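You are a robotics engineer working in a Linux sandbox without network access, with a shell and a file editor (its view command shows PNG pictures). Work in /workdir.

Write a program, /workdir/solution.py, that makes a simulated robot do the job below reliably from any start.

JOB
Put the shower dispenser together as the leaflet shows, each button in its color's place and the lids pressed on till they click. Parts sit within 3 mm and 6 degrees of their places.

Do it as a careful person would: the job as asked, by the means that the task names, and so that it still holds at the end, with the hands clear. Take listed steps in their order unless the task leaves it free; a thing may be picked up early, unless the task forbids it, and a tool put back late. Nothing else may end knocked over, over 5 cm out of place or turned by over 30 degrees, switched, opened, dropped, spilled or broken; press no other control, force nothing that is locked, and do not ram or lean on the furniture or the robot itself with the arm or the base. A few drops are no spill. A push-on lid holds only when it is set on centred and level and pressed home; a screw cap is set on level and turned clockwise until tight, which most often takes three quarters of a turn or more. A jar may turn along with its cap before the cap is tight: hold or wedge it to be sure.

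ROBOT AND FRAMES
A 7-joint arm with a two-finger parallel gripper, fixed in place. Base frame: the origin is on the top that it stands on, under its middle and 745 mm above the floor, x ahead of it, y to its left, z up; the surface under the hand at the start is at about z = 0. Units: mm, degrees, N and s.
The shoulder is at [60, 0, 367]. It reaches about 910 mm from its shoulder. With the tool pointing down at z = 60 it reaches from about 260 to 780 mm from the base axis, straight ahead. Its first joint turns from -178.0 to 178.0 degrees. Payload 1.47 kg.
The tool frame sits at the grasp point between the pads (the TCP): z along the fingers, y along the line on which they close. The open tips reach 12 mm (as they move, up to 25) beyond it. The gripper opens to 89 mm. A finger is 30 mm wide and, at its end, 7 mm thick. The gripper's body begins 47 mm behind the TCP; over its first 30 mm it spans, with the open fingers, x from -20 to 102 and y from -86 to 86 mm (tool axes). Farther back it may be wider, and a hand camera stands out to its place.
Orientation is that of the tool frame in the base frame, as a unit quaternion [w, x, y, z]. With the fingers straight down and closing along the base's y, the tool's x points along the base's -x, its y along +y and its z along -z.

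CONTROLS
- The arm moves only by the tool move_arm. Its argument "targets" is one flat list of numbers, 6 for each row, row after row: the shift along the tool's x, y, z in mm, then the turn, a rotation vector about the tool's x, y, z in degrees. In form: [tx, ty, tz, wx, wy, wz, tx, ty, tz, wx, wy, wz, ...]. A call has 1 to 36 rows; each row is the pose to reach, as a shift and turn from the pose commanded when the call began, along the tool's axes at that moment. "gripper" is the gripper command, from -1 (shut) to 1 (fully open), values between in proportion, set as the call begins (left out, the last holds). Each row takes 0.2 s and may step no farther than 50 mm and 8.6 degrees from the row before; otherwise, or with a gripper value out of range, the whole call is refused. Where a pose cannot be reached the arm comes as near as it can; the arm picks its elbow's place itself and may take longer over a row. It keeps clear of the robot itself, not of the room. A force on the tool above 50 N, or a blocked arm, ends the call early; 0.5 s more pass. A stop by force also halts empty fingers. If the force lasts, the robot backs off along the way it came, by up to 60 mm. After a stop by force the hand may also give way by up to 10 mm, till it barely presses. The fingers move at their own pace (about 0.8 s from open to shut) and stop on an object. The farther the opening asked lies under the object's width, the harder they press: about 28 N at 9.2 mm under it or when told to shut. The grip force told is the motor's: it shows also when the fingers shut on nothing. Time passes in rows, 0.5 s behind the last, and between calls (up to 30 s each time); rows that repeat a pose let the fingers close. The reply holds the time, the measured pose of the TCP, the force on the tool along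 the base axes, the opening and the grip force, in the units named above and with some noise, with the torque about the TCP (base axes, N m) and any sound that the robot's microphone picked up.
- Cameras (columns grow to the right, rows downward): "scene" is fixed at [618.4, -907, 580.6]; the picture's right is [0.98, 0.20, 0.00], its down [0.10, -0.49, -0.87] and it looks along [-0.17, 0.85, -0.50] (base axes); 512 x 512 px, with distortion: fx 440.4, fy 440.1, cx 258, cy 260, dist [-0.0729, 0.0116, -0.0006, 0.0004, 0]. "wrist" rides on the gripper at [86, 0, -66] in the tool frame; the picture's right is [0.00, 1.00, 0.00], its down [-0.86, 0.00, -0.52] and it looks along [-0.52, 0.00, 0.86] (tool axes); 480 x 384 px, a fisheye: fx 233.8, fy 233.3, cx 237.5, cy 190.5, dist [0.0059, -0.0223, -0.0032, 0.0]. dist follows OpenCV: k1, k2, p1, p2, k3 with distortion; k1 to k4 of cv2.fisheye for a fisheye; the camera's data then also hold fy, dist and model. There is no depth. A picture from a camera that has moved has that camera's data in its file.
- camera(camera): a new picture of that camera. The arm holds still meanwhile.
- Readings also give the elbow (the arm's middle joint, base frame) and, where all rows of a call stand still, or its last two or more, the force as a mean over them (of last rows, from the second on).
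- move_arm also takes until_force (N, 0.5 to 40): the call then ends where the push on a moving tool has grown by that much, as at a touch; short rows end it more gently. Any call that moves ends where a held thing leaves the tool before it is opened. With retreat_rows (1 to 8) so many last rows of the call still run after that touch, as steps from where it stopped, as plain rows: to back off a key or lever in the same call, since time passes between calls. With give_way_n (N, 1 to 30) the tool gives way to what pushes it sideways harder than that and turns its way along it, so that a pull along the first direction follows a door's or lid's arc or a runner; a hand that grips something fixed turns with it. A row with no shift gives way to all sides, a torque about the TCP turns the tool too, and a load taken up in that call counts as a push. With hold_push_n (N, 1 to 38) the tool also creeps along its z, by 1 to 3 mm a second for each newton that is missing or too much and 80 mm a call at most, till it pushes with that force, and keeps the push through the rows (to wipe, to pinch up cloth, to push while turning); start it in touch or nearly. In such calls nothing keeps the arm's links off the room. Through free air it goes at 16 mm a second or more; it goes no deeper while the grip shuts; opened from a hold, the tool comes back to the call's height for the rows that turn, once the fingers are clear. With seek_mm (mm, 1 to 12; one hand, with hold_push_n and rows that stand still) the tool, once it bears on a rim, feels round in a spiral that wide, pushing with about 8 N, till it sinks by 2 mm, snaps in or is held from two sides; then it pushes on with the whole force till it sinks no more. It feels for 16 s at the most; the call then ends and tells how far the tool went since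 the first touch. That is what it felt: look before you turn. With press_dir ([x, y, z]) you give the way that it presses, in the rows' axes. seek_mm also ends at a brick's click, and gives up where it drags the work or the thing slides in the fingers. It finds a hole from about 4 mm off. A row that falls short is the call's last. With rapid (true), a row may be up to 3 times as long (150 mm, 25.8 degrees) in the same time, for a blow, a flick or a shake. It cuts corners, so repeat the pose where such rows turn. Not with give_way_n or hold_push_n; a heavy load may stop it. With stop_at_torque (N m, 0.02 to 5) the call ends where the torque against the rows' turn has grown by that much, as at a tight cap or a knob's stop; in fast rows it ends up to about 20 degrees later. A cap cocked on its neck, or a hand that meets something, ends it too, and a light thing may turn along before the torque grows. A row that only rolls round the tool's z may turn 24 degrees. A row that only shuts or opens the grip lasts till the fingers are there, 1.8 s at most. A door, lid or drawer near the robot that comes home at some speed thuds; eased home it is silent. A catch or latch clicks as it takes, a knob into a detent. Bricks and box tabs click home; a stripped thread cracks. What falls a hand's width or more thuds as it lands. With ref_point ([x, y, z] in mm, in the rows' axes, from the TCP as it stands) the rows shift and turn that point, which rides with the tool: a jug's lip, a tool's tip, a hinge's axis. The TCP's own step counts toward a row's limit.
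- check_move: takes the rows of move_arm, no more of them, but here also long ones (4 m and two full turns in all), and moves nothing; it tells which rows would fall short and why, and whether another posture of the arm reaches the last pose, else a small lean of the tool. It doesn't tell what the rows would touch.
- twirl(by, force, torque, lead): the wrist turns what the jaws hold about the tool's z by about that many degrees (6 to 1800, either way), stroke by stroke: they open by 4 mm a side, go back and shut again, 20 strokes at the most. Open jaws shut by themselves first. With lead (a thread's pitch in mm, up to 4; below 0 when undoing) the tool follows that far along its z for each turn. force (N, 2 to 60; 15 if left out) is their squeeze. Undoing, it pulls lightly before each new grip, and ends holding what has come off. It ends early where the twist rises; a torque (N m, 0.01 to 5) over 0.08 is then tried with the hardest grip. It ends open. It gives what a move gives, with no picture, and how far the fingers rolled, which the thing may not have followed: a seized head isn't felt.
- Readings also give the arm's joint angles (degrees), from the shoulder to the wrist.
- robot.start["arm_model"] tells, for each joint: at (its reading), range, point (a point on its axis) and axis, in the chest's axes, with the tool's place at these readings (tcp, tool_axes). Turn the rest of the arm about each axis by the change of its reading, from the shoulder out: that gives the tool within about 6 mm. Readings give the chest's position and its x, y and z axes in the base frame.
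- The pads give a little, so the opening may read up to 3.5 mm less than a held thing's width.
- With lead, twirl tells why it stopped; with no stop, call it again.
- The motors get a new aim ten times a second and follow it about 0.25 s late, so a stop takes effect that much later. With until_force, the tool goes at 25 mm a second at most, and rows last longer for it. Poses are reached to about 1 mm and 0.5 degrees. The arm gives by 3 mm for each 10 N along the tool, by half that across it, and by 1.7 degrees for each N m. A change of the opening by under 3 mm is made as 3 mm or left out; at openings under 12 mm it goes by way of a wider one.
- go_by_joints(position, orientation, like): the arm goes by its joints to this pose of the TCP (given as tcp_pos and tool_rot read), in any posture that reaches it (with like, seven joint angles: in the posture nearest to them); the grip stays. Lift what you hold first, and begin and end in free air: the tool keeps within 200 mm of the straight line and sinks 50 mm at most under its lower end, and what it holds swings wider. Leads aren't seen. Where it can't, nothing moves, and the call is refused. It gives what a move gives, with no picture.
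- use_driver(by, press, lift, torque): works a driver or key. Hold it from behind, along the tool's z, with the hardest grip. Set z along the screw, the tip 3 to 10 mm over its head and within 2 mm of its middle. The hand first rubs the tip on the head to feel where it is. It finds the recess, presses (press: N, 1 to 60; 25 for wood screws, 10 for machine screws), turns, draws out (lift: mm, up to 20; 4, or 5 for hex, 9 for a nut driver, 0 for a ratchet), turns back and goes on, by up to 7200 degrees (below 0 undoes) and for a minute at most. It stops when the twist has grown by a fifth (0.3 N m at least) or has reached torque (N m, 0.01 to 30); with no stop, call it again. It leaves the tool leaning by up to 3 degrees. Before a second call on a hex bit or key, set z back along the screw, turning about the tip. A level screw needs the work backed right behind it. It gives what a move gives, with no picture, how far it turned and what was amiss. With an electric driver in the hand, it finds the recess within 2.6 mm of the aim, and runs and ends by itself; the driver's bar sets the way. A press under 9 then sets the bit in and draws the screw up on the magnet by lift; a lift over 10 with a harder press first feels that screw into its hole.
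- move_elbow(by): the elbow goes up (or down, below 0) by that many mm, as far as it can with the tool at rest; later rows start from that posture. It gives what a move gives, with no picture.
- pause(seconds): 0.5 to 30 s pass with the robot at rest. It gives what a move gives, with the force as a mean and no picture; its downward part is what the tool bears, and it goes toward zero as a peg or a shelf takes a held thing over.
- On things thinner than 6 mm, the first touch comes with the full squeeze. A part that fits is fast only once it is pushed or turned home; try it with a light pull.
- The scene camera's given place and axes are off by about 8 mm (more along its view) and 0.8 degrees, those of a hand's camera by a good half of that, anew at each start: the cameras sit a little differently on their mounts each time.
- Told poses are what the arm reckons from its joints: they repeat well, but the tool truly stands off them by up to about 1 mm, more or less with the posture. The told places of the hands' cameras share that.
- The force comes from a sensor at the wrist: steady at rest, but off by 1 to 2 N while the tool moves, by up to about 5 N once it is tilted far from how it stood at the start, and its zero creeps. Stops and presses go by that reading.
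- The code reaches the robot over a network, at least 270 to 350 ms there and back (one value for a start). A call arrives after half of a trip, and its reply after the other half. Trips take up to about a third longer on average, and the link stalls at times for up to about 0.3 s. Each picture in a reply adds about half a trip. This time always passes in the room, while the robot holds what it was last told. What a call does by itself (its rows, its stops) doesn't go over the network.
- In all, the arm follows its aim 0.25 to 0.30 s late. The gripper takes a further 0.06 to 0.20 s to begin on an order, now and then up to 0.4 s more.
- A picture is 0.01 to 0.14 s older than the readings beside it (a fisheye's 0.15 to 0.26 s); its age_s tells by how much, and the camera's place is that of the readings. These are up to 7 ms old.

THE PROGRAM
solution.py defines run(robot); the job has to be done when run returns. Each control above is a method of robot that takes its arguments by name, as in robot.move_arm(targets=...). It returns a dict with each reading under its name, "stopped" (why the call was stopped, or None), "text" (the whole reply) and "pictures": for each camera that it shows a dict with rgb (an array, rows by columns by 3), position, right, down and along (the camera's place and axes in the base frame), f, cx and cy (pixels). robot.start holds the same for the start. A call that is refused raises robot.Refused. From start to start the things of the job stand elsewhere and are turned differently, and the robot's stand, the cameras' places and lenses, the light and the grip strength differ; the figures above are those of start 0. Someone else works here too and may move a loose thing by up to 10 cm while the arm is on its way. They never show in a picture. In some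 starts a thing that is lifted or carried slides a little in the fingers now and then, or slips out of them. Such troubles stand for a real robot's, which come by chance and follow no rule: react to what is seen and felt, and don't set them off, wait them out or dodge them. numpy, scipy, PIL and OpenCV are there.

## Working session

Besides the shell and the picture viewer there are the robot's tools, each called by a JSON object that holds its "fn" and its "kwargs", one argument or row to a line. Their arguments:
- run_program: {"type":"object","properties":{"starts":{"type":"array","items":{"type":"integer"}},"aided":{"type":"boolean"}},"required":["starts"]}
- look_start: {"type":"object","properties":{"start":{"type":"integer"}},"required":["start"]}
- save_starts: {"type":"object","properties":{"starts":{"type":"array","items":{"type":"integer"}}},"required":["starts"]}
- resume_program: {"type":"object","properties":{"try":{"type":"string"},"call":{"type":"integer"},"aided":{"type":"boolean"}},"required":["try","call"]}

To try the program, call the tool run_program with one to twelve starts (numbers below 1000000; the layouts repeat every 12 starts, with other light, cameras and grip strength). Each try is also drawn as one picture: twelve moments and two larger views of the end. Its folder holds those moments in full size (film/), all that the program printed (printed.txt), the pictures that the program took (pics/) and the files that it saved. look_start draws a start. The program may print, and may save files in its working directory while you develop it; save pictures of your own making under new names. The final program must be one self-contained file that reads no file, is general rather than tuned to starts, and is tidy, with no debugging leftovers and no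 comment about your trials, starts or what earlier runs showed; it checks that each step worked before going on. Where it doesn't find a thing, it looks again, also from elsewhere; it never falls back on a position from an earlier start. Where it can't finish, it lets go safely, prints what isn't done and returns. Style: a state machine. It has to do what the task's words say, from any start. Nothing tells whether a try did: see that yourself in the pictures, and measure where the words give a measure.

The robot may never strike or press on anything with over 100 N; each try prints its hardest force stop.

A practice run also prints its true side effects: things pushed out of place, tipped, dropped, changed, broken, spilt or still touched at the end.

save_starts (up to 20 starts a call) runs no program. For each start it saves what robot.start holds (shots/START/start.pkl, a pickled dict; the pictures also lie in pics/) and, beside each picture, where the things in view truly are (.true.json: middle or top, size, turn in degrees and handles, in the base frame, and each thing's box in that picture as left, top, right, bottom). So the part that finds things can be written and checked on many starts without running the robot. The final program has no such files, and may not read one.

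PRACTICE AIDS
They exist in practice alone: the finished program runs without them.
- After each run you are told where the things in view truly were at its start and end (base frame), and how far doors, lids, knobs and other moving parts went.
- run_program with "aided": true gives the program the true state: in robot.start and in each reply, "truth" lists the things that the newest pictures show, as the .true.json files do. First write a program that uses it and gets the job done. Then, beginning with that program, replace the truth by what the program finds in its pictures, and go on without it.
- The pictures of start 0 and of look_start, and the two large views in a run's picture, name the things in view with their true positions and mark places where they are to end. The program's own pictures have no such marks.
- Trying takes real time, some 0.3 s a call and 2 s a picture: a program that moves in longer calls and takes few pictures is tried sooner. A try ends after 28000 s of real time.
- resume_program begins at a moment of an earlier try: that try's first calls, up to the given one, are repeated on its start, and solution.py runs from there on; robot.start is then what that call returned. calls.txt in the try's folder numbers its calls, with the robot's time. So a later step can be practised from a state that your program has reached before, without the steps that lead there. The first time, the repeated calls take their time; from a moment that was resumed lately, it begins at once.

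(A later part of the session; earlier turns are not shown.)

```bash
cd /workdir && cat build.sh && wc -l src/*.py && ls dev runs | head -150
```

```text
#!/bin/bash
cd /workdir; cat src/[a-z]_*.py > dev/lib.py; cat dev/lib.py "$@" > solution.py
  114 src/a_geom.py
  123 src/b_shapes.py
  141 src/c_view.py
  214 src/d_plan.py
  123 src/e_arm.py
  108 src/f_table.py
  116 src/g_fit.py
  113 src/h_find.py
  174 src/i_grasp.py
  227 src/j_scene.py
  454 src/k_job.py
 1907 total
dev:
base.py
calib.pkl
cam.py
close.pkl
dbg.py
errs.py
held.py
ins.py
inserts.pkl
kin.py
lay.py
layouts.pkl
layouts.py
lib.py
mkset.py
moved.py
picks.py
rep.py
score.py
shrink.py
t1.py
t10.py
t11.py
t12.py
t13.py
t14.py
t15.py
t16.py
t17.py
t18.py
t19.py
t2.py
t20.py
t21.py
t22.py
t23.py
t24.py
t25.py
t26.py
t27.py
t28.py
t29.py
t3.py
t30.py
t4.py
t5.py
t6.py
t7.py
t8.py
t9.py
tr.py
viz.py
x1.py
x2.py
x3.py

runs:
002_start1
003_start9
004_start5
005_start5
006_start5
007_start5
008_start5
009_start5
011_start0
011_start1
011_start10
011_start11
011_start2
011_start3
011_start4
011_start5
011_start6
011_start7
011_start8
011_start9
012_start11
013_start2
013_start7
014_start0
015_start0
016_start0
017_start0
018_start0
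019_start0
019_start1
020_start1
021_start0
022_start12
022_start13
022_start14
022_start15
022_start16
022_start17
023_start12
024_start12
025_start12
025_start14
025_start15
025_start17
025_start18
025_start19
026_start12
026_start13
026_start16
026_start20
026_start21
026_start22
```

```bash
cd /workdir && cat src/a_geom.py src/b_shapes.py src/c_view.py
```

```text
import functools
import heapq
import itertools
import re

import cv2
import numpy as np
from scipy.spatial import cKDTree
from scipy.spatial.transform import Rotation

# ---------------------------------------------------------------- geometry

X, Y, Z = np.eye(3)


def rot(axis, degrees):
    """Rotation matrices about a coordinate axis (0, 1 or 2)."""
    angle = np.radians(np.asarray(degrees, float))
    i, j = (axis + 1) % 3, (axis + 2) % 3
    R = np.zeros(angle.shape + (3, 3))
    R[..., axis, axis] = 1
    R[..., i, i] = R[..., j, j] = np.cos(angle)
    R[..., j, i] = np.sin(angle)
    R[..., i, j] = -np.sin(angle)
    return R


def turn(vector):
    return Rotation.from_rotvec(vector, degrees=True).as_matrix()


def turn_vector(R):
    return Rotation.from_matrix(R).as_rotvec(degrees=True)


def wrap(degrees):
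    return (np.asarray(degrees) + 180.0) % 360.0 - 180.0


def norm(v):
    return np.linalg.norm(v, axis=-1)


def unit(v):
    return v / (norm(v)[..., None] + 1e-12)


class Pose:
    """A rigid placement: a position in mm and a rotation matrix."""

    def __init__(self, p=(0, 0, 0), R=np.eye(3)):
        self.p = np.array(p, float)
        self.R = np.array(R, float)

    @staticmethod
    def flat(x, y, yaw, z=0.0):
        return Pose((x, y, z), rot(2, yaw))

    def __matmul__(self, other):
        return Pose(self.p + self.R @ other.p, self.R @ other.R)

    def inv(self):
        return Pose(-self.R.T @ self.p, self.R.T)

    def to_world(self, points):
        return np.asarray(points, float) @ self.R.T + self.p

    def to_local(self, points):
        return (np.asarray(points, float) - self.p) @ self.R

    def shifted(self, shift):
        return Pose(self.p + shift, self.R)

    def nudged(self, twist):
        """The pose after a shift and a turn along its own axes."""
        return self @ Pose(twist[:3], turn(twist[3:]))

    def twist_to(self, other):
        step = self.inv() @ other
        return np.concatenate([step.p, turn_vector(step.R)])

    def gap(self, other):
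        """Distance in mm and angle in degrees to another pose."""
        twist = self.twist_to(other)
        return norm(twist[:3]), norm(twist[3:])

    @property
    def yaw(self):
        return np.degrees(np.arctan2(self.R[1, 0], self.R[0, 0]))


def box_distance(points, boxes):
    """Signed distance of points to the nearest of some boxes (rows of x0, x1, y0, y1, z0, z1)."""
    lo, hi = boxes[:, 0:6:2], boxes[:, 1:6:2]
    out = np.abs(points[..., None, :] - (lo + hi) / 2) - (hi - lo) / 2
    return (norm(np.maximum(out, 0)) + np.minimum(out.max(-1), 0)).min(-1)


def sight_blocked(points, eye, boxes, grow):
    """Whether the lines from points to an eye cross any of the boxes, grown by some mm."""
    way = (eye - points)[:, None, :]
    way = np.where(np.abs(way) < 1e-9, 1e-9, way)
    a = (boxes[:, 0:6:2] - grow - points[:, None, :]) / way
    b = (boxes[:, 1:6:2] + grow - points[:, None, :]) / way
    enter, leave = np.minimum(a, b).max(-1), np.maximum(a, b).min(-1)
    return ((enter < leave) & (leave > 0) & (enter < 1)).any(-1)


def box_corners(box):
    return np.array(list(itertools.product(box[0:2], box[2:4], box[4:6])), float)


def grid(*axes):
    return np.stack(np.meshgrid(*axes, indexing="ij"), -1).reshape(-1, len(axes))


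# ---------------------------------------------------------------- the kit and the robot's mount


class Shape:
    """A thing made of boxes: rows of x0, x1, y0, y1, z0, z1, edge radius and tone.

    `bulk` bounds it for collisions. Boxes listed in `glass` hide nothing, and those in
    `plain` give no edges. `grips` are the pairs of faces that the fingers can take, as a
    closing axis and the box between them; the tips reach `depth` under its top. `rests` are
    the turns after which it lies still. `signs` tell its faces apart: a face's normal, a line
    of points on it, a step to either side, and whether the line stands out from its sides."""

    def __init__(self, name, boxes, bulk, step=3.0, glass=(), plain=(), lowest=0.0, grips=(), depth=0.0, rests=(),
                 signs=(), symmetry=1):
        self.name = name
        self.boxes = np.array(boxes, float)
        self.bulk = np.array(bulk, float)
        self.opaque = np.delete(self.boxes, list(glass), 0)
        self.grips = [(axis, np.array(box, float)) for axis, box in grips]
        self.rests = [turn(vector) for vector in [(0, 0, 0), *rests]]
        self.depth, self.signs, self.symmetry = depth, signs, symmetry
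        self.corners = np.concatenate([box_corners(box) for box in self.boxes])
        self.middle = (self.corners.min(0) + self.corners.max(0)) / 2
        self.radius = norm(self.corners - self.middle).max()
        self._sample_edges(step, plain, lowest)

    def _sample_edges(self, step, plain, lowest):
        samples = []
        for index, box in enumerate(self.boxes):
            if index in plain:
                continue
            same_tone = self.boxes[(self.boxes[:, 7] == box[7]) & (np.arange(len(self.boxes)) != index)]
            for axis, side1, side2 in itertools.product(range(3), (0, 1), (0, 1)):
                i, j = (axis + 1) % 3, (axis + 2) % 3
                low, high = box[2 * axis] + box[6] + 1, box[2 * axis + 1] - box[6] - 1
                count = int((high - low) // step) + 1
                n1, n2 = np.eye(3)[i] * (2 * side1 - 1), np.eye(3)[j] * (2 * side2 - 1)
                edge = (index * 3 + axis) * 4 + side1 * 2 + side2
                for along in (low + high) / 2 + (np.arange(count) - (count - 1) / 2) * step:
                    point = np.zeros(3)
                    point[[axis, i, j]] = along, box[2 * i + side1], box[2 * j + side2]
                    probes = point + 0.7 * np.array([n1 - n2, n2 - n1, n1 + n2])
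                    if point[2] >= lowest and (not len(same_tone) or (box_distance(probes, same_tone) > 0).all()):
                        samples.append((point, np.eye(3)[axis], n1, n2, box[6], edge))
        self.point, self.tangent, self.n1, self.n2, self.rounding, self.edge = map(np.array, zip(*samples))

    def outline(self, eye):
        """Edge points as seen from an eye, and whether each shows as a line and is a contour."""
        to_eye = eye - self.point
        a, b = (to_eye * self.n1).sum(1), (to_eye * self.n2).sum(1)
        contour = a * b < 0
        normal = unit(np.where(contour[:, None], self.n1 * np.abs(b)[:, None] + self.n2 * np.abs(a)[:, None],
                               self.n1 + self.n2))
        crease = (a > 0) & (b > 0) & (self.rounding < 2)
        return self.point + self.rounding[:, None] * (normal - self.n1 - self.n2), contour | crease, contour

    def resting(self, rest, x, y, yaw):
        """The pose in which it lies on the table in one of its rests, its middle over x, y."""
        R = rot(2, yaw) @ self.rests[rest]
        middle = R @ self.middle
        return Pose((x - middle[0], y - middle[1], -(self.corners @ R[2]).min()), R)


WHITE, GREY, DARK, CLEAR, TINT, TINT_BACK = range(6)
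BAYS = (-78.0, 0.0, 78.0)
SEAT_Y, SEAT_Z = 11.8, 50.0
SIDES = [(90, 0, 0), (-90, 0, 0), (0, 90, 0), (0, -90, 0)]
OVER = [(180, 0, 0)]

STAND = Shape(
    "stand",
    [[-118.5, 118.5, -64, 64, 0, 12.5, 1.5, GREY], [-114.5, 114.5, -11.9, 51.6, 12.5, 49.5, 0.6, WHITE],
     [-114.5, 114.5, 50.6, 62.6, 12.5, 122, 1.9, WHITE]]
    + [[x - 8.5, x + 8.5, 40.1, 43.6, 86, 119, 0, WHITE] for x in BAYS]
    + [[x - 22.7, x + 22.7, -11, 34.6, 50, 56, 0, DARK] for x in BAYS],
    bulk=[[-120, 120, -65, 65, 0, 12], [-114, 114, -12, 51, 0, 50], [-114, 114, 50, 63, 0, 122]]
    + [[x - 8.5, x + 8.5, 39.5, 51, 86, 120] for x in BAYS]
    + [[x - 22.7, x + 22.7, -11, 34.6, 50, 56] for x in BAYS],
    step=4.0, plain=(6, 7, 8), lowest=11.5)
PUMP = Shape(
    "pump",
    [[-20, 20, -20, 20, 0, 34, 0, GREY], [-12, 12, -38, -19, 9, 29.3, 2, GREY],
     [-8, 8, -48, -44.5, 9, 28.5, 0, DARK], [-3, 3, -45, -37, 9, 28, 0, DARK], [-5, 5, -5, 5, 33, 42, 0, WHITE]],
    bulk=[[-20, 20, -20, 20, 0, 34], [-12, 12, -38, -20, 1, 29], [-8, 8, -48, -38, 9, 29], [-6, 6, -6, 6, 34, 42]],
    step=2.0, plain=(3, 4), depth=22, rests=SIDES[1:] + [(163, 0, 0), (-152, 0, 0), (0, 152, 0), (0, -152, 0)],
    grips=[(0, [-20, 20, -20, 20, 0, 34]), (1, [-8, 8, -48, 20, 9, 28])],
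    signs=[(Z, grid([-3, 3], [-3, 3], [41]), 13 * aside, True) for aside in (X, Y)])
CHAMBER = Shape(
    "chamber",
    [[-26, 26, -26, 26, 0, 9.3, 0, WHITE], [-26, 26, -26, 26, 9.3, 90, 0, CLEAR],
     [-13.4, -4, 25, 35.4, 0, 35, 0, WHITE], [4, 13.4, 25, 35.4, 0, 35, 0, WHITE]],
    bulk=[[-26, 26, -26, 26, 0, 90], [-13.4, 13.4, 26, 35.4, 0, 35]],
    glass=(1,), depth=28, rests=SIDES[:1] + SIDES[2:] + OVER + [(-99.7, 0, 0)],
    grips=[(0, [-26, 26, -26, 26, 0, 90]), (1, [-26, 26, -26, 26, 38, 90])])
LID = Shape(
    "lid",
    [[-26.5, 26.5, -26.5, 26.5, 6.4, 21.4, 3.5, WHITE], [-21.8, 21.8, -21.8, 21.8, 0, 6.6, 0, GREY]],
    bulk=[[-26.5, 26.5, -26.5, 26.5, 6.8, 21], [-22.7, 22.7, -22.7, 22.7, 0, 7]],
    step=2.5, depth=10, rests=SIDES[:1] + OVER, symmetry=4,
    grips=[(0, [-26.5, 26.5, -24, 24, 9, 19]), (1, [-24, 24, -26.5, 26.5, 9, 19])],
    signs=[(side * Z, line + [0, 0, 12 + 9 * side], 24.5 * aside, side < 0) for side in (1, -1)
           for line, aside in ((grid([0], [-12, 0, 12], [0]), X), (grid([-12, 0, 12], [0], [0]), Y))])
BUTTON = Shape(
    "button",
    [[-22, 22, -8, -1.8, 0, 30, 1, TINT], [-22, -3.4, -2, 8, 0, 30, 0, TINT], [3.4, 22, -2, 8, 0, 30, 0, TINT],
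     [-4, 4, -2, 8, 22.4, 30, 0, TINT]],
    bulk=[[-22, 22, -8, 8, 0, 30]],
    step=2.0, depth=21, rests=SIDES + OVER,
    grips=[(0, [-22, 22, -8, 8, 0, 30]), (1, [-22, 22, -8, 8, 0, 30])],
    signs=[(side * Y, grid([0], [8 * side], z), 9 * X, side > 0 and z[0] < 22)
           for side in (1, -1) for z in ([2, 4.5, 7], [11, 15, 19], [25.5, 27.5])]
    + [(side * Z, grid([0], [1, 3.5, 6], [15 + 15 * side]), 14 * X, side < 0) for side in (1, -1)])

LEAFLET = Shape("leaflet", [[-210, 210, 0, 2, 0, 301, 0, WHITE]], bulk=[[-216, 216, -6, 30, -3, 308]], step=8.0)
LEAFLET_ON_EASEL = Pose((0, 1, 4), rot(0, -30))
PLAN_BARS = (81.0, 126.0, 170.0)
EASEL = np.array([[-212, 212, 0, 200, 0, 10], [-212, 212, 80, 200, 0, 130], [-212, 212, 130, 200, 0, 265]], float)

# The robot's plate, pedestal, pole with its flange, and foot, in the base frame.
MOUNT = np.array([[-137, 138, -131, 216, 70, 100], [-95, 95, -95, 95, 0, 70], [-128, -78, 147, 197, 100, 1200],
                  [-146, -60, 129, 215, 100, 110], [-35, 123, -63, 63, 100, 170], [0, 120, -60, 60, 170, 400]], float)


# ---------------------------------------------------------------- pictures

# The wrist camera in the tool frame; its axes are right, down and along.
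WRIST_CAMERA = Pose((86.4, 0.0, -67.0), rot(1, -31.1) @ rot(2, 90))


def finger_reach(opening):
    """How far the fingertips stand beyond the TCP."""
    return np.sqrt(55.0 ** 2 - (opening / 2 - 9) ** 2) - 30


def finger_boxes(opening):
    half, tip = opening / 2, finger_reach(opening)
    right = np.array([[-15.7, 15.7, half, half + 7.2, tip - 46, tip],
                      [-9, 9, half, half + 14, tip - 50, tip - 10],
                      [-16, 16, half - 3, half + 19, tip - 62, tip - 39],
                      [-9, 9, half, half + 32, -90, tip - 50],
                      [-9, 9, half, min(half + 48, 86), -90, tip - 58]])
    left = right[:, [0, 1, 3, 2, 4, 5]] * [1, 1, -1, -1, 1, 1]
    return np.concatenate([right, left])


PALM = np.array([[-20, 32, -51, 51, -100, -47], [-37, 38, -51, 51, -152, -90]], float)
FITTINGS = np.array([[70, 108, -17, 17, -100, -56], [35, 80, -7, 7, -128, -80], [-56, -20, -18, 18, -122, -82]], float)


class View:
    """A picture with its camera.

    `mount` corrects the told camera pose along its own axes; its seventh number is how many
    pixels a bright area spills over a black one."""

    def __init__(self, picture, opening=None, mount=np.zeros(7)):
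        self.rgb = np.asarray(picture["rgb"])
        self.size = np.array(self.rgb.shape[1::-1])
        axes = np.array([picture["right"], picture["down"], picture["along"]], float).T
        self.told = Pose(picture["position"], Rotation.from_matrix(axes).as_matrix())
        self.focal = np.array([picture["f"], picture.get("fy", picture["f"])])
        self.centre = np.array([picture["cx"], picture["cy"]])
        self.dist = np.array(picture.get("dist", np.zeros(5)), float)
        self.fisheye = picture.get("model") == "fisheye"
        self.opening = opening
        self.tool = self.told @ WRIST_CAMERA.inv()
        self.smooth = cv2.GaussianBlur(self.rgb.astype(np.float32), (0, 0), 0.6)
        self.set_mount(mount)

    def set_mount(self, mount):
        self.mount = mount
        self.camera = self.told.nudged(mount[:6])
        self.eye = self.camera.p

    def project(self, points, camera=None):
        local = (camera or self.camera).to_local(points)
        k, across, depth = self.dist, local[..., :2], local[..., 2]
        if self.fisheye:
            r = norm(across) + 1e-9
            t = np.arctan2(r, depth)
            bent = np.where(t < 1.3, t * np.polyval([k[3], k[2], k[1], k[0], 1], t * t), 9.0)
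            return across * (bent / r)[..., None] * self.focal + self.centre
        flat = across / np.maximum(depth, 1e-3)[..., None]
        x, y = flat[..., 0], flat[..., 1]
        r2 = np.minimum(x * x + y * y, 2.0)
        skew = np.stack([2 * k[2] * x * y + k[3] * (r2 + 2 * x * x), k[2] * (r2 + 2 * y * y) + 2 * k[3] * x * y], -1)
        bent = flat * np.polyval([k[4], k[1], k[0], 1], r2)[..., None] + np.clip(skew, -0.1, 0.1)
        return np.clip(bent * self.focal + self.centre, -1e4, 1e4)

    def in_frame(self, pixels, border=3):
        inside = ((pixels > border) & (pixels < self.size - 1 - border)).all(-1)
        return inside & (norm(pixels - self.centre) < 0.51 * self.size[0] - border) if self.fisheye else inside

    def behind_hand(self, points, grow):
        if self.opening is None:
            return np.zeros(len(points), bool)
        hand = np.concatenate([finger_boxes(self.opening), PALM + [0, 4, -4, 4, 0, 4]])
        return sight_blocked(self.tool.to_local(points), self.tool.to_local(self.eye), hand, grow)

    def sees(self, points, solids=(), grow=3.0):
        """Which points show in the picture, hidden neither by the hand nor by (pose, boxes) pairs."""
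        seen = self.in_frame(self.project(points))
        seen[seen] = ~self.behind_hand(points[seen], grow)
        for pose, boxes in solids:
            seen[seen] = ~sight_blocked(pose.to_local(points[seen]), pose.to_local(self.eye), boxes, grow)
        return seen

    def sample(self, image, points):
        return sample(image, self.project(points))

    def chroma(self):
        """Per pixel: warmth (red over blue), lean (magenta over green) and brightness, as logarithms."""
        r, g, b = np.log(cv2.GaussianBlur(self.smooth, (0, 0), 0.6) + 8).transpose(2, 0, 1)
        return np.stack([r - b, r + b - 2 * g, (r + g + b) / 3], -1)

    def bare(self):
        """The chroma that the bare wooden top would have at each pixel."""
        chroma = self.chroma
        warmth, lean = chroma[..., 0], chroma[..., 1]
        brown = (warmth > 0.3) & (warmth < 1.3) & (lean > -0.15) & (lean < 0.35)
        if brown.mean() < 0.01:
            return np.broadcast_to(np.float32([0.7, 0.05, 4.4]), chroma.shape)
        typical = np.median(chroma[brown & (warmth >= np.percentile(warmth[brown], 30))], 0)
        expected = np.broadcast_to(typical, chroma.shape)
        for _ in range(3):
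            ratio = warmth / expected[..., 0]
            wood = (ratio > 0.72) & (ratio < 1.4) & (np.abs(lean - expected[..., 1]) < 0.15)
            wood = cv2.erode(wood.astype(np.float32), np.ones((5, 5)))
            weight = cv2.blur(cv2.blur(wood, (35, 35)), (35, 35))[..., None]
            total = cv2.blur(cv2.blur(chroma * wood[..., None], (35, 35)), (35, 35))
            expected = (total + 0.02 * typical) / (weight + 0.02)
        return expected

    def foreign(self):
        """Per pixel, from 0 where it shows bare wood to 1 where it shows something else."""
        ratio = self.chroma[..., 0] / self.bare[..., 0]
        _, lean, brightness = (self.chroma - self.bare).transpose(2, 0, 1)
        signs = [(0.85 - ratio) / 0.3, (ratio - 1.3) / 0.3, (np.abs(lean) - 0.12) / 0.15, (brightness - 0.3) / 0.25]
        return np.clip(np.max(signs, 0), 0, 1).astype(np.float32)

    def vivid(self):
        """Per pixel, from 0 for wood and greys to 1 for a strong colour."""
        warmth, lean = self.chroma[..., 0], self.chroma[..., 1] - self.bare[..., 1]
        signs = [(warmth / self.bare[..., 0] - 1.25) / 0.3, (np.abs(lean) - 0.2) / 0.2, (-warmth - 0.4) / 0.3]
        return np.clip(np.max(signs, 0), 0, 1).astype(np.float32)

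    def unlike_wall(self):
        """Per pixel, 1 where it is too green or too blue to show a wall."""
        return ((self.chroma[..., 0] < -0.25) | (self.chroma[..., 1] - self.bare[..., 1] < -0.25)).astype(np.float32)


def sample(image, pixels, how=cv2.INTER_LINEAR):
    """Values of an image at an array of pixel positions."""
    flat = pixels.reshape(-1, 2).astype(np.float32)
    padded = np.concatenate([flat, np.zeros((512 - len(flat) % 512, 2), np.float32)]).reshape(-1, 512, 2)
    values = cv2.remap(image, padded, None, how, borderMode=cv2.BORDER_REPLICATE)
    return values.reshape((-1,) + image.shape[2:])[:len(flat)].reshape(pixels.shape[:-1] + image.shape[2:])
```

```bash
cd /workdir && cat src/d_plan.py src/e_arm.py src/f_table.py
```

```text
# ---------------------------------------------------------------- kinematics and clearance

SHOULDER = np.array([60.0, 0.0, 367.0])
UPPER_ARM = np.array([52.5, 0.0, 293.0])
FOREARM = np.array([77.5, 0.0, -342.5])
WRIST_TO_TCP = np.array([76.0, 0.0, -246.8])
JOINT_LOW = np.array([-175.0, -116, -175, -3, -175, -95, -175])
JOINT_HIGH = np.array([175.0, 118, 175, 181, 175, 178, 175])
FLIP = np.diag([1.0, -1.0, -1.0])
LINK_BOXES = [np.array([[-35, 90, -55, 55, 130, 335]], float), np.array([[-45, 120, -55, 55, -385, 50]], float),
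              np.array([[-45, 118, -50, 50, -100, 60]], float)]


def tool_axes(heading, lean=0.0):
    """Fingers down, the camera looking towards `heading`; `lean` tips the fingers that way too."""
    return rot(2, heading) @ rot(1, -lean) @ np.diag([-1.0, 1.0, -1.0])


def link_frames(q):
    """Origins and axes of the upper arm, forearm, wrist and tool for rows of joint angles."""
    upper = rot(2, q[:, 0]) @ rot(1, q[:, 1]) @ rot(2, q[:, 2])
    fore = upper @ rot(1, q[:, 3] - 180)
    hand = fore @ rot(2, -q[:, 4]) @ rot(1, q[:, 5])
    elbow = SHOULDER + upper @ UPPER_ARM
    wrist = elbow + fore @ FOREARM
    return [(np.tile(SHOULDER, (len(q), 1)), upper), (elbow, fore), (wrist, hand),
            (wrist + hand @ WRIST_TO_TCP, hand @ rot(2, -q[:, 6]) @ FLIP)]


def tool_at(q):
    origins, axes = link_frames(np.array([q]))[-1]
    return Pose(origins[0], axes[0])


def postures(tool):
    """Joint angles that reach a tool pose, found for a sweep of the last joint, and how awkward they are."""
    q7 = np.arange(-168.0, 169.0, 3.0)
    hand = tool.R @ FLIP @ rot(2, q7)
    span = tool.p - hand @ WRIST_TO_TCP - SHOULDER
    a, b = norm(UPPER_ARM), norm(FOREARM)
    cosine = (a * a + b * b - norm(span) ** 2) / (2 * a * b)
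    q7, hand, span, cosine = (v[np.abs(cosine) < 1] for v in (q7, hand, span, cosine))
    bend = np.degrees(np.arccos(cosine) - np.arcsin(UPPER_ARM[0] / a) - np.arcsin(FOREARM[0] / b))
    fore = rot(1, -bend)
    line = unit(UPPER_ARM + fore @ FOREARM)
    side = np.cross(Y, line)
    span, pitch_axis = unit(span), hand[:, :, 1]
    along = (pitch_axis * span).sum(1)
    across = pitch_axis - along[:, None] * span
    k = -(fore[:, :, 2] * line).sum(1) * along / ((fore[:, :, 2] * side).sum(1) * norm(across) + 1e-9)
    up = unit(Z - span * span[:, 2:])
    found, swivels = [], []
    for sign in (1, -1):
        out = k[:, None] * unit(across) + sign * np.sqrt(np.maximum(1 - k * k, 0))[:, None] * np.cross(span, unit(across))
        upper = np.stack([out, np.cross(span, out), span], -1) @ np.stack([side, np.cross(line, side), line], -2)
        wrist = np.swapaxes(upper @ fore, 1, 2) @ hand
        q1, q2, q3, q5, q6 = np.degrees([
            np.arctan2(upper[:, 1, 2], upper[:, 0, 2]), np.arccos(np.clip(upper[:, 2, 2], -1, 1)),
            np.arctan2(upper[:, 2, 1], -upper[:, 2, 0]), np.arctan2(wrist[:, 0, 1], wrist[:, 1, 1]),
            np.arctan2(-wrist[:, 2, 0], wrist[:, 2, 2])])
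        swivel = np.degrees(np.arccos(np.clip(-(out * up).sum(1), -1, 1)))
        for shoulder in ([q1, q2, q3], [wrap(q1 + 180), -q2, wrap(q3 + 180)]):
            found.append(np.stack([*shoulder, 180 - bend, q5, q6, q7], 1)[np.abs(k) <= 1])
            swivels.append(swivel[np.abs(k) <= 1])
    q, swivel = np.concatenate(found), np.concatenate(swivels)
    room = np.minimum(q - JOINT_LOW, JOINT_HIGH - q)
    cost = ((swivel / 35) ** 2 + (np.maximum(22 - room, 0) ** 2).sum(1) / 150 + (q[:, 2] / 110) ** 2
            + (q[:, 4] / 110) ** 2 + (np.maximum(45 - q[:, 3], 0) / 15) ** 2 + np.clip(6 - np.abs(q[:, 5]) / 6, 0, 3))
    usable = (room > 4).all(1) & (swivel < 75) & (q[:, 3] > 27)
    order = np.argsort(cost[usable])
    return q[usable][order], cost[usable][order]


def placed_boxes(origins, axes, boxes):
    """Centres, axes and half sizes of boxes that ride on each of several frames."""
    centres = origins[:, None] + np.einsum("nij,kj->nki", axes, (boxes[:, 0:6:2] + boxes[:, 1:6:2]) / 2)
    halves = np.tile((boxes[:, 1:6:2] - boxes[:, 0:6:2]) / 2, (len(origins), 1))
    return centres.reshape(-1, 3), np.repeat(axes, len(boxes), 0), halves


class Obstacles:
    """Boxes to keep off, from (pose, boxes, margin) triples."""

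    FAR = 60.0

    def __init__(self, solids):
        self.solids = list(solids)
        parts = [placed_boxes(pose.p[None], pose.R[None], boxes) for pose, boxes, _ in self.solids]
        self.centres, self.axes, self.halves = (np.concatenate(column) for column in zip(*parts))
        self.margins = np.concatenate([np.full(len(boxes), margin) for _, boxes, margin in self.solids])

    def clearance(self, origins, axes, boxes):
        """For each frame, the least gap (by separating axes) between its boxes and the obstacles."""
        centres, frames, halves = placed_boxes(origins, axes, boxes)
        offset = np.einsum("abi,bij->abj", centres[:, None] - self.centres, self.axes)
        rough = norm(np.maximum(np.abs(offset) - self.halves, 0)) - norm(halves)[:, None] - self.margins
        a, b = np.nonzero(rough < self.FAR)
        t, mine, theirs = offset[a, b], halves[a], self.halves[b]
        R = np.swapaxes(self.axes[b], 1, 2) @ frames[a]
        own = np.swapaxes(R, 1, 2)
        crosses = np.cross(np.eye(3)[None, :, None], own[:, None]).reshape(-1, 9, 3)
        tests = unit(np.concatenate([np.broadcast_to(np.eye(3), own.shape), own, crosses], 1))
        gaps = np.abs(tests @ t[..., None]) - np.abs(tests) @ theirs[..., None] - np.abs(tests @ R) @ mine[..., None]
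        gaps = np.where(norm(tests) > 0.5, gaps[..., 0], -np.inf).max(1) - self.margins[b]
        least = np.full(len(origins), self.FAR)
        np.minimum.at(least, a // len(boxes), gaps)
        return least

    def hand_clearance(self, origins, axes, opening, load=None):
        """The same for the hand at some tool frames; `load` is a held shape and its pose in the tool."""
        least = self.clearance(origins, axes, np.concatenate([finger_boxes(opening), PALM, FITTINGS]))
        if load:
            shape, held = load
            least = np.minimum(least, self.clearance(origins + axes @ held.p, axes @ held.R, shape.bulk))
        return least

    def tool_clearance(self, tools, opening, load=None):
        return self.hand_clearance(np.array([t.p for t in tools]), np.array([t.R for t in tools]), opening, load).min()

    def link_clearance(self, q):
        frames = link_frames(q)
        return np.min([self.clearance(*frame, boxes) for frame, boxes in zip(frames, LINK_BOXES)], 0)

    def reach(self, tool, near=None):
        """Postures for a tool pose whose links stay clear, one of each family, the easiest first, with costs."""
        q, cost = postures(tool)
        if near is not None and len(q):
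            apart = posture_gap(q, near)
            q, cost = q[apart < 50], (cost + (apart / 25) ** 2)[apart < 50]
        if not len(q):
            return []
        clear = self.link_clearance(q)
        cost = np.where(clear > 0, cost + (np.maximum(30 - clear, 0) / 15) ** 2, np.inf)
        found = []
        while cost.min() < np.inf and len(found) < 6:
            best = cost.argmin()
            found.append((q[best], cost[best]))
            cost[np.abs(q - q[best]).max(1) < 100] = np.inf
        return found

    def joint_path(self, start, goal, opening, load, allowed):
        """A free path through `allowed` postures, searched lazily over a map of easy ones, or None."""
        ends = np.array([goal, start])
        hand_margin = min(15.0, self.hand_clearance(*link_frames(ends)[-1], opening, load).min() - 4)
        link_margin = min(8.0, self.link_clearance(ends).min() - 4)

        def clear(q):
            return ((self.hand_clearance(*link_frames(q)[-1], opening, load) > hand_margin)
                    & (self.link_clearance(q) > link_margin) & allowed(q))

        def free(a, b):
            q = np.linspace(a, b, int(joint_travel(a, b) / 25) + 2)
            return clear(q[(len(q) - 1) % 5::5]).all() and clear(q).all()

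        if not allowed(ends).all():
            return None
        if free(start, goal):
            return [start, goal]
        nodes = easy_postures(ends)
        nodes = np.vstack([ends, nodes[clear(nodes)]])
        ahead = joint_travel(nodes, start)
        queue, leads_to, checks = [(0.0, 0.0, 0, 0)], {}, 0
        while queue and checks < 700:
            _, length, node, parent = heapq.heappop(queue)
            if node in leads_to:
                continue
            checks += 1
            if not free(nodes[parent], nodes[node]):
                continue
            leads_to[node] = parent
            if node == 1:
                chain = [node]
                while chain[-1]:
                    chain.append(leads_to[chain[-1]])
                return shortened(list(nodes[chain]), free)
            steps = joint_travel(nodes[node], nodes) + 60
            for other in {1, *np.argsort(steps)[:25]}:
                heapq.heappush(queue, (length + steps[other] + 1.5 * ahead[other], length + steps[other], other, node))
        return None


def easy_postures(ends, count=400):
    """Random postures with the fingers down: all round the shoulder, and close to some given postures."""
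    chance = np.random.default_rng()
    q = chance.uniform([-172, -45, 0, 70, 0, 0, ends[:, 6].min()], [172, 35, 0, 172, 0, 0, ends[:, 6].max()], (count, 7))
    q[:, 2] = chance.normal(0, 30, count)
    down = link_frames(q)[1][1][:, 2]
    q[:, 4], q[:, 5] = np.degrees([np.arctan2(-down[:, 1], down[:, 0]), np.arccos(down[:, 2])])
    close = ends[chance.integers(len(ends), size=count // 2)] + chance.normal(0, [10, 10, 10, 10, 5, 8, 0], (count // 2, 7))
    q = np.vstack([q[np.abs(q[:, 4]) < 80], close])
    return q[((q > JOINT_LOW) & (q < JOINT_HIGH)).all(1)]


def shortened(path, free):
    if len(path) < 3:
        return path
    last = next(k for k in range(len(path) - 1, 0, -1) if k == 1 or free(path[0], path[k]))
    return path[:1] + shortened(path[last:], free)


def posture_gap(q, other):
    """The largest joint difference; joints 1 and 3 count as one while they line up."""
    step = q - other
    apart = np.abs(step)
    apart[:, 0] = np.abs(step[:, 0] + step[:, 2] * np.cos(np.radians(other[1])))
    apart[:, 2] *= max(abs(np.sin(np.radians(other[1]))), 0.3)
    return apart.max(1)


def joint_travel(start, end):
    """A rough bound in mm on how far the hand moves between two postures."""
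    return norm((end - start) * [9, 9, 7, 8, 4, 5, 2])


# ---------------------------------------------------------------- the arm


EVERYWHERE = np.zeros(3), np.inf


def around(point):
    return point * [1, 1, 0], 220.0


class Setback(Exception):
    """A step did not work out; `focus` is the centre and radius of what needs a new look, if anything."""

    def __init__(self, reason, focus=None):
        super().__init__(reason)
        self.focus = focus


class Arm:
    """Moves the robot in the base frame and keeps its latest readings.

    `load` is the held shape with its pose in the tool frame, or None. `clicked` is set when a snap is heard."""

    WIDE = 88.9

    def __init__(self, robot):
        self.robot = robot
        self.mount = np.zeros(7)
        self.load = None
        self.grip_width = 0.0
        self.clicked = False
        self.take_readings(robot.start)

    def take_readings(self, reply):
        w, x, y, z = reply["tool_rot"]
        self.pose = Pose(reply["tcp_pos"], Rotation.from_quat([x, y, z, w]).as_matrix())
        self.joints = np.array(reply["joint angles"], float)
        self.opening = float(reply["width"])
        self.force = np.array(reply["ft_force"], float)
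        self.clicked |= bool(re.search("heard:.*(snap|click)", reply["text"]))
        if self.load and self.opening < self.grip_width - 5:
            name, self.load = self.load[0].name, None
            raise Setback(f"the {name} slipped out of the fingers", around(self.pose.p))
        return reply["stopped"]

    def rows(self, target, step):
        twist = self.pose.twist_to(target)
        count = int(np.clip(np.ceil(norm(twist[:3]) / step), 1, 30))
        count = int(max(count, np.ceil(norm(twist[:3]) / 48), np.ceil(norm(twist[3:]) / 8)))
        return [twist * (k + 1) / count for k in range(count)]

    def move(self, target, step=25.0, settle=1, opening=None, **options):
        """A straight move; returns why it was stopped, or None."""
        rows = self.rows(target, step)
        if opening is not None:
            options["gripper"] = float(np.clip(2 * opening / self.WIDE - 1, -1, 1))
        return self.take_readings(self.robot.move_arm(targets=np.ravel(rows + rows[-1:] * settle).tolist(), **options))

    def can_run(self, rows):
        return "would fall short: row" not in self.robot.check_move(targets=np.ravel(rows).tolist())["text"]

    def reach(self, target, **options):
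        """A straight move that has to arrive."""
        stopped = self.move(target, **options)
        distance, angle = self.pose.gap(target)
        if distance > 5 or angle > 3:
            raise Setback(f"the arm fell {distance:.0f} mm short ({stopped})", around(self.pose.p))

    def shift(self, shift):
        """A short step without any turn, after which the force is read at rest."""
        return self.take_readings(self.robot.move_arm(targets=[*(shift @ self.pose.R).tolist(), 0, 0, 0] * 3))

    def set_opening(self, opening):
        self.move(self.pose, settle=4, opening=opening)

    def follow(self, path):
        """Goes along a joint path in legs short enough to stay near their straight lines.

        Returns the posture at which that failed, or None."""
        for start, end in zip(path, path[1:]):
            for q in np.linspace(start, end, self.legs(start, end) + 1)[1:]:
                tool = tool_at(q)
                x, y, z, w = Rotation.from_matrix(tool.R).as_quat().tolist()
                try:
                    reply = self.robot.go_by_joints(position=tool.p.tolist(), orientation=[w, x, y, z], like=q.tolist())
                    if self.take_readings(reply) and self.pose.gap(tool)[0] > 5:
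                        raise Setback(f"the arm was stopped on its way ({reply['stopped']})", around(self.pose.p))
                except self.robot.Refused:
                    if not self.trace(q):
                        return q
                if posture_gap(self.joints[None], q)[0] > (40 if np.allclose(q, path[-1]) else 15):
                    return q
        return None

    def trace(self, q):
        """Takes the tool along the curve that it would follow if the joints went straight to a posture near by."""
        if np.abs(q - self.joints).max() > 100:
            return False
        count = int(max(joint_travel(self.joints, q) / 20, np.abs(q - self.joints).sum() / 6)) + 1
        tools = [tool_at(between) for between in np.linspace(self.joints, q, count + 1)[1:]]
        for first in range(0, count, 20):
            rows = [self.pose.twist_to(tool) for tool in tools[first:first + 20]]
            if not self.can_run(rows):
                return False
            if stopped := self.take_readings(self.robot.move_arm(targets=np.ravel(rows).tolist())):
                raise Setback(f"the arm was stopped on its way ({stopped})", around(self.pose.p))
        return True

    @staticmethod
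    def legs(start, end):
        for count in range(1, 8):
            tcp = link_frames(np.linspace(start, end, 2 * count + 1))[-1][0]
            bulge = tcp[1::2] - (tcp[:-1:2] + tcp[2::2]) / 2
            if norm(bulge).max() < 90 and bulge[:, 2].min() > -25:
                break
        return count

    def look(self):
        view = View(self.robot.camera(camera="wrist")["pictures"]["wrist"], self.opening, self.mount)
        self.pose = view.tool
        return view


# ---------------------------------------------------------------- the table top

BASE = Pose()
SURVEY_HEIGHT = 470.0


class TableMap:
    """Where the wooden top lies and where things stand on it, gathered from several pictures."""

    CELL, HALF = 5.0, 1100.0

    def __init__(self):
        axis = np.arange(-self.HALF, self.HALF + 1, self.CELL)
        self.shape = (len(axis), len(axis))
        self.points = grid(axis, axis, [2.0])
        self.wood = np.zeros(len(self.points), bool)
        self.open = np.zeros(len(self.points), bool)
        self.frame, self.half = BASE, np.zeros(2)
        self.forget()

    def forget(self):
        """Drops what is known of the things on the top."""
        self.covered = np.ones(len(self.points), np.float32)
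        self.looks = np.zeros(len(self.points))

    def add(self, view, solids):
        slant = norm(self.points[:, :2] - view.eye[:2]) / view.eye[2]
        cells = np.flatnonzero(slant < (2.2 if view.fisheye else 5.0))
        cells = cells[view.sees(self.points[cells], solids)]
        self.wood[cells] |= view.sample(view.foreign, self.points[cells]) < 0.3
        self.open[cells] |= view.sample(view.unlike_wall, self.points[cells]) > 0.5
        if view.fisheye:
            cells = cells[slant[cells] < 1.2]
            foreign = view.sample(cv2.dilate(view.foreign, np.ones((3, 3))), self.points[cells])
            self.covered[cells] = np.minimum(self.covered[cells], foreign)
            self.looks[cells] += 1
        self._outline()

    def _outline(self):
        wood = cv2.morphologyEx(self.wood.reshape(self.shape).astype(np.uint8), cv2.MORPH_OPEN, np.ones((7, 7)))
        _, labels = cv2.connectedComponents(cv2.dilate(wood, np.ones((9, 9))))
        labels = labels.ravel() * wood.ravel()
        near = labels[(norm(self.points) < 700) & (labels > 0)]
        if not len(near):
            return
        top = self.points[labels == np.bincount(near).argmax(), :2]
        _, _, angle = cv2.minAreaRect(top.astype(np.float32))
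        local = top @ rot(2, angle)[:2, :2]
        low, high = np.percentile(local, [0.3, 99.7], axis=0)
        self.frame = Pose.flat(0, 0, angle) @ Pose((*(low + high) / 2, 0))
        self.half = (high - low) / 2

    def match(self, inside, outside, free):
        """The pose at which the box `inside` lies best on covered, `free` cells and the box `outside` on wood."""
        known = (self.looks > 0) & (self.inset(self.points) > 0)
        covered = np.where(known, np.where(free, 2 * self.covered - 1, -1), 0).astype(np.float32).reshape(self.shape)
        wood = np.where(known, 1 - self.covered, 0).astype(np.float32).reshape(self.shape)
        axis = np.arange(-280, 281, self.CELL)
        offsets, best = grid(axis, axis, [1.0]), (-np.inf, None)
        for yaw in range(0, 360, 3):
            core, rim = (box_distance(offsets @ rot(2, yaw), np.array([[*box, 0, 2.0]])) < 0 for box in (inside, outside))
            kernels = [(k / k.sum()).astype(np.float32).reshape(len(axis), -1) for k in (core, rim & ~core)]
            score = (cv2.filter2D(covered, -1, kernels[0]) + 0.5 * cv2.filter2D(wood, -1, kernels[1])).ravel()
            if score.max() > best[0]:
                best = score.max(), Pose.flat(*self.points[score.argmax(), :2], yaw)
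        return best[1]

    def inset(self, points):
        """How far points lie inside the table's edges."""
        return (self.half - np.abs(self.frame.to_local(points)[..., :2])).min(-1)

    def walls(self):
        """Boxes beyond the edges: a wall right there, unless the floor or another table was seen past the edge."""
        plate, seen = self.frame.to_local(box_corners(MOUNT[0])), self.frame.to_local(self.points[self.open])
        walls = []
        for axis, sign in itertools.product((0, 1), (-1, 1)):
            beyond = sign * seen[:, axis] - self.half[axis]
            past = (beyond > 100) & (beyond < 200) & (np.abs(seen[:, 1 - axis]) < self.half[1 - axis])
            if (sign * plate[:, axis]).max() > self.half[axis] - 30:
                limits = [(280, 2000)]
            else:
                limits = [(50, 290), (170, 2000)] if past.sum() * self.CELL ** 2 > 15000 else [(15, 2000)]
            for gap, height in limits:
                box = np.array([-3000.0, 3000, -3000, 3000, -100, height])
                box[2 * axis:2 * axis + 2] = sorted([sign * (self.half[axis] + gap), sign * 3000])
                walls.append(box)
        return np.array(walls)

    def survey_poses(self, focus, radius, solids):
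        """Overhead tool poses with the area in mm^2 that each would show of the top not yet seen twice, best first."""
        wanted = (self.looks < 2) & (self.inset(self.points) > 20) & (norm(self.points - focus) < radius)
        points = self.points[wanted & (norm(self.points - SHOULDER * X) < 920)][::23]
        choices = []
        for bearing, reach in itertools.product(range(0, 360, 15), (260, 330, 450, 600, 720)):
            R = tool_axes(bearing + 180, -31.0 if reach > 400 else -18.0)
            eye = SHOULDER * X + rot(2, bearing) @ X * reach + SURVEY_HEIGHT * Z
            tool = Pose(eye - R @ WRIST_CAMERA.p, R)
            sight = (tool @ WRIST_CAMERA).to_local(points)
            slope = sight[:, :2] / np.maximum(sight[:, 2:], 1)
            slant = norm(points[:, :2] - eye[:2]) / eye[2]
            seen = (slant < 1.0) & (slope[:, 1] > -0.95) & (slope[:, 1] < 0.45)
            for pose, boxes in solids:
                seen[seen] = ~sight_blocked(pose.to_local(points[seen]), pose.to_local(eye), boxes, 3.0)
            if self.inset(eye) > 0:
                choices.append(((1.2 - 0.4 * slant[seen]).sum() * 23 * self.CELL ** 2, tool))
        return sorted(choices, key=lambda choice: -choice[0])
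```

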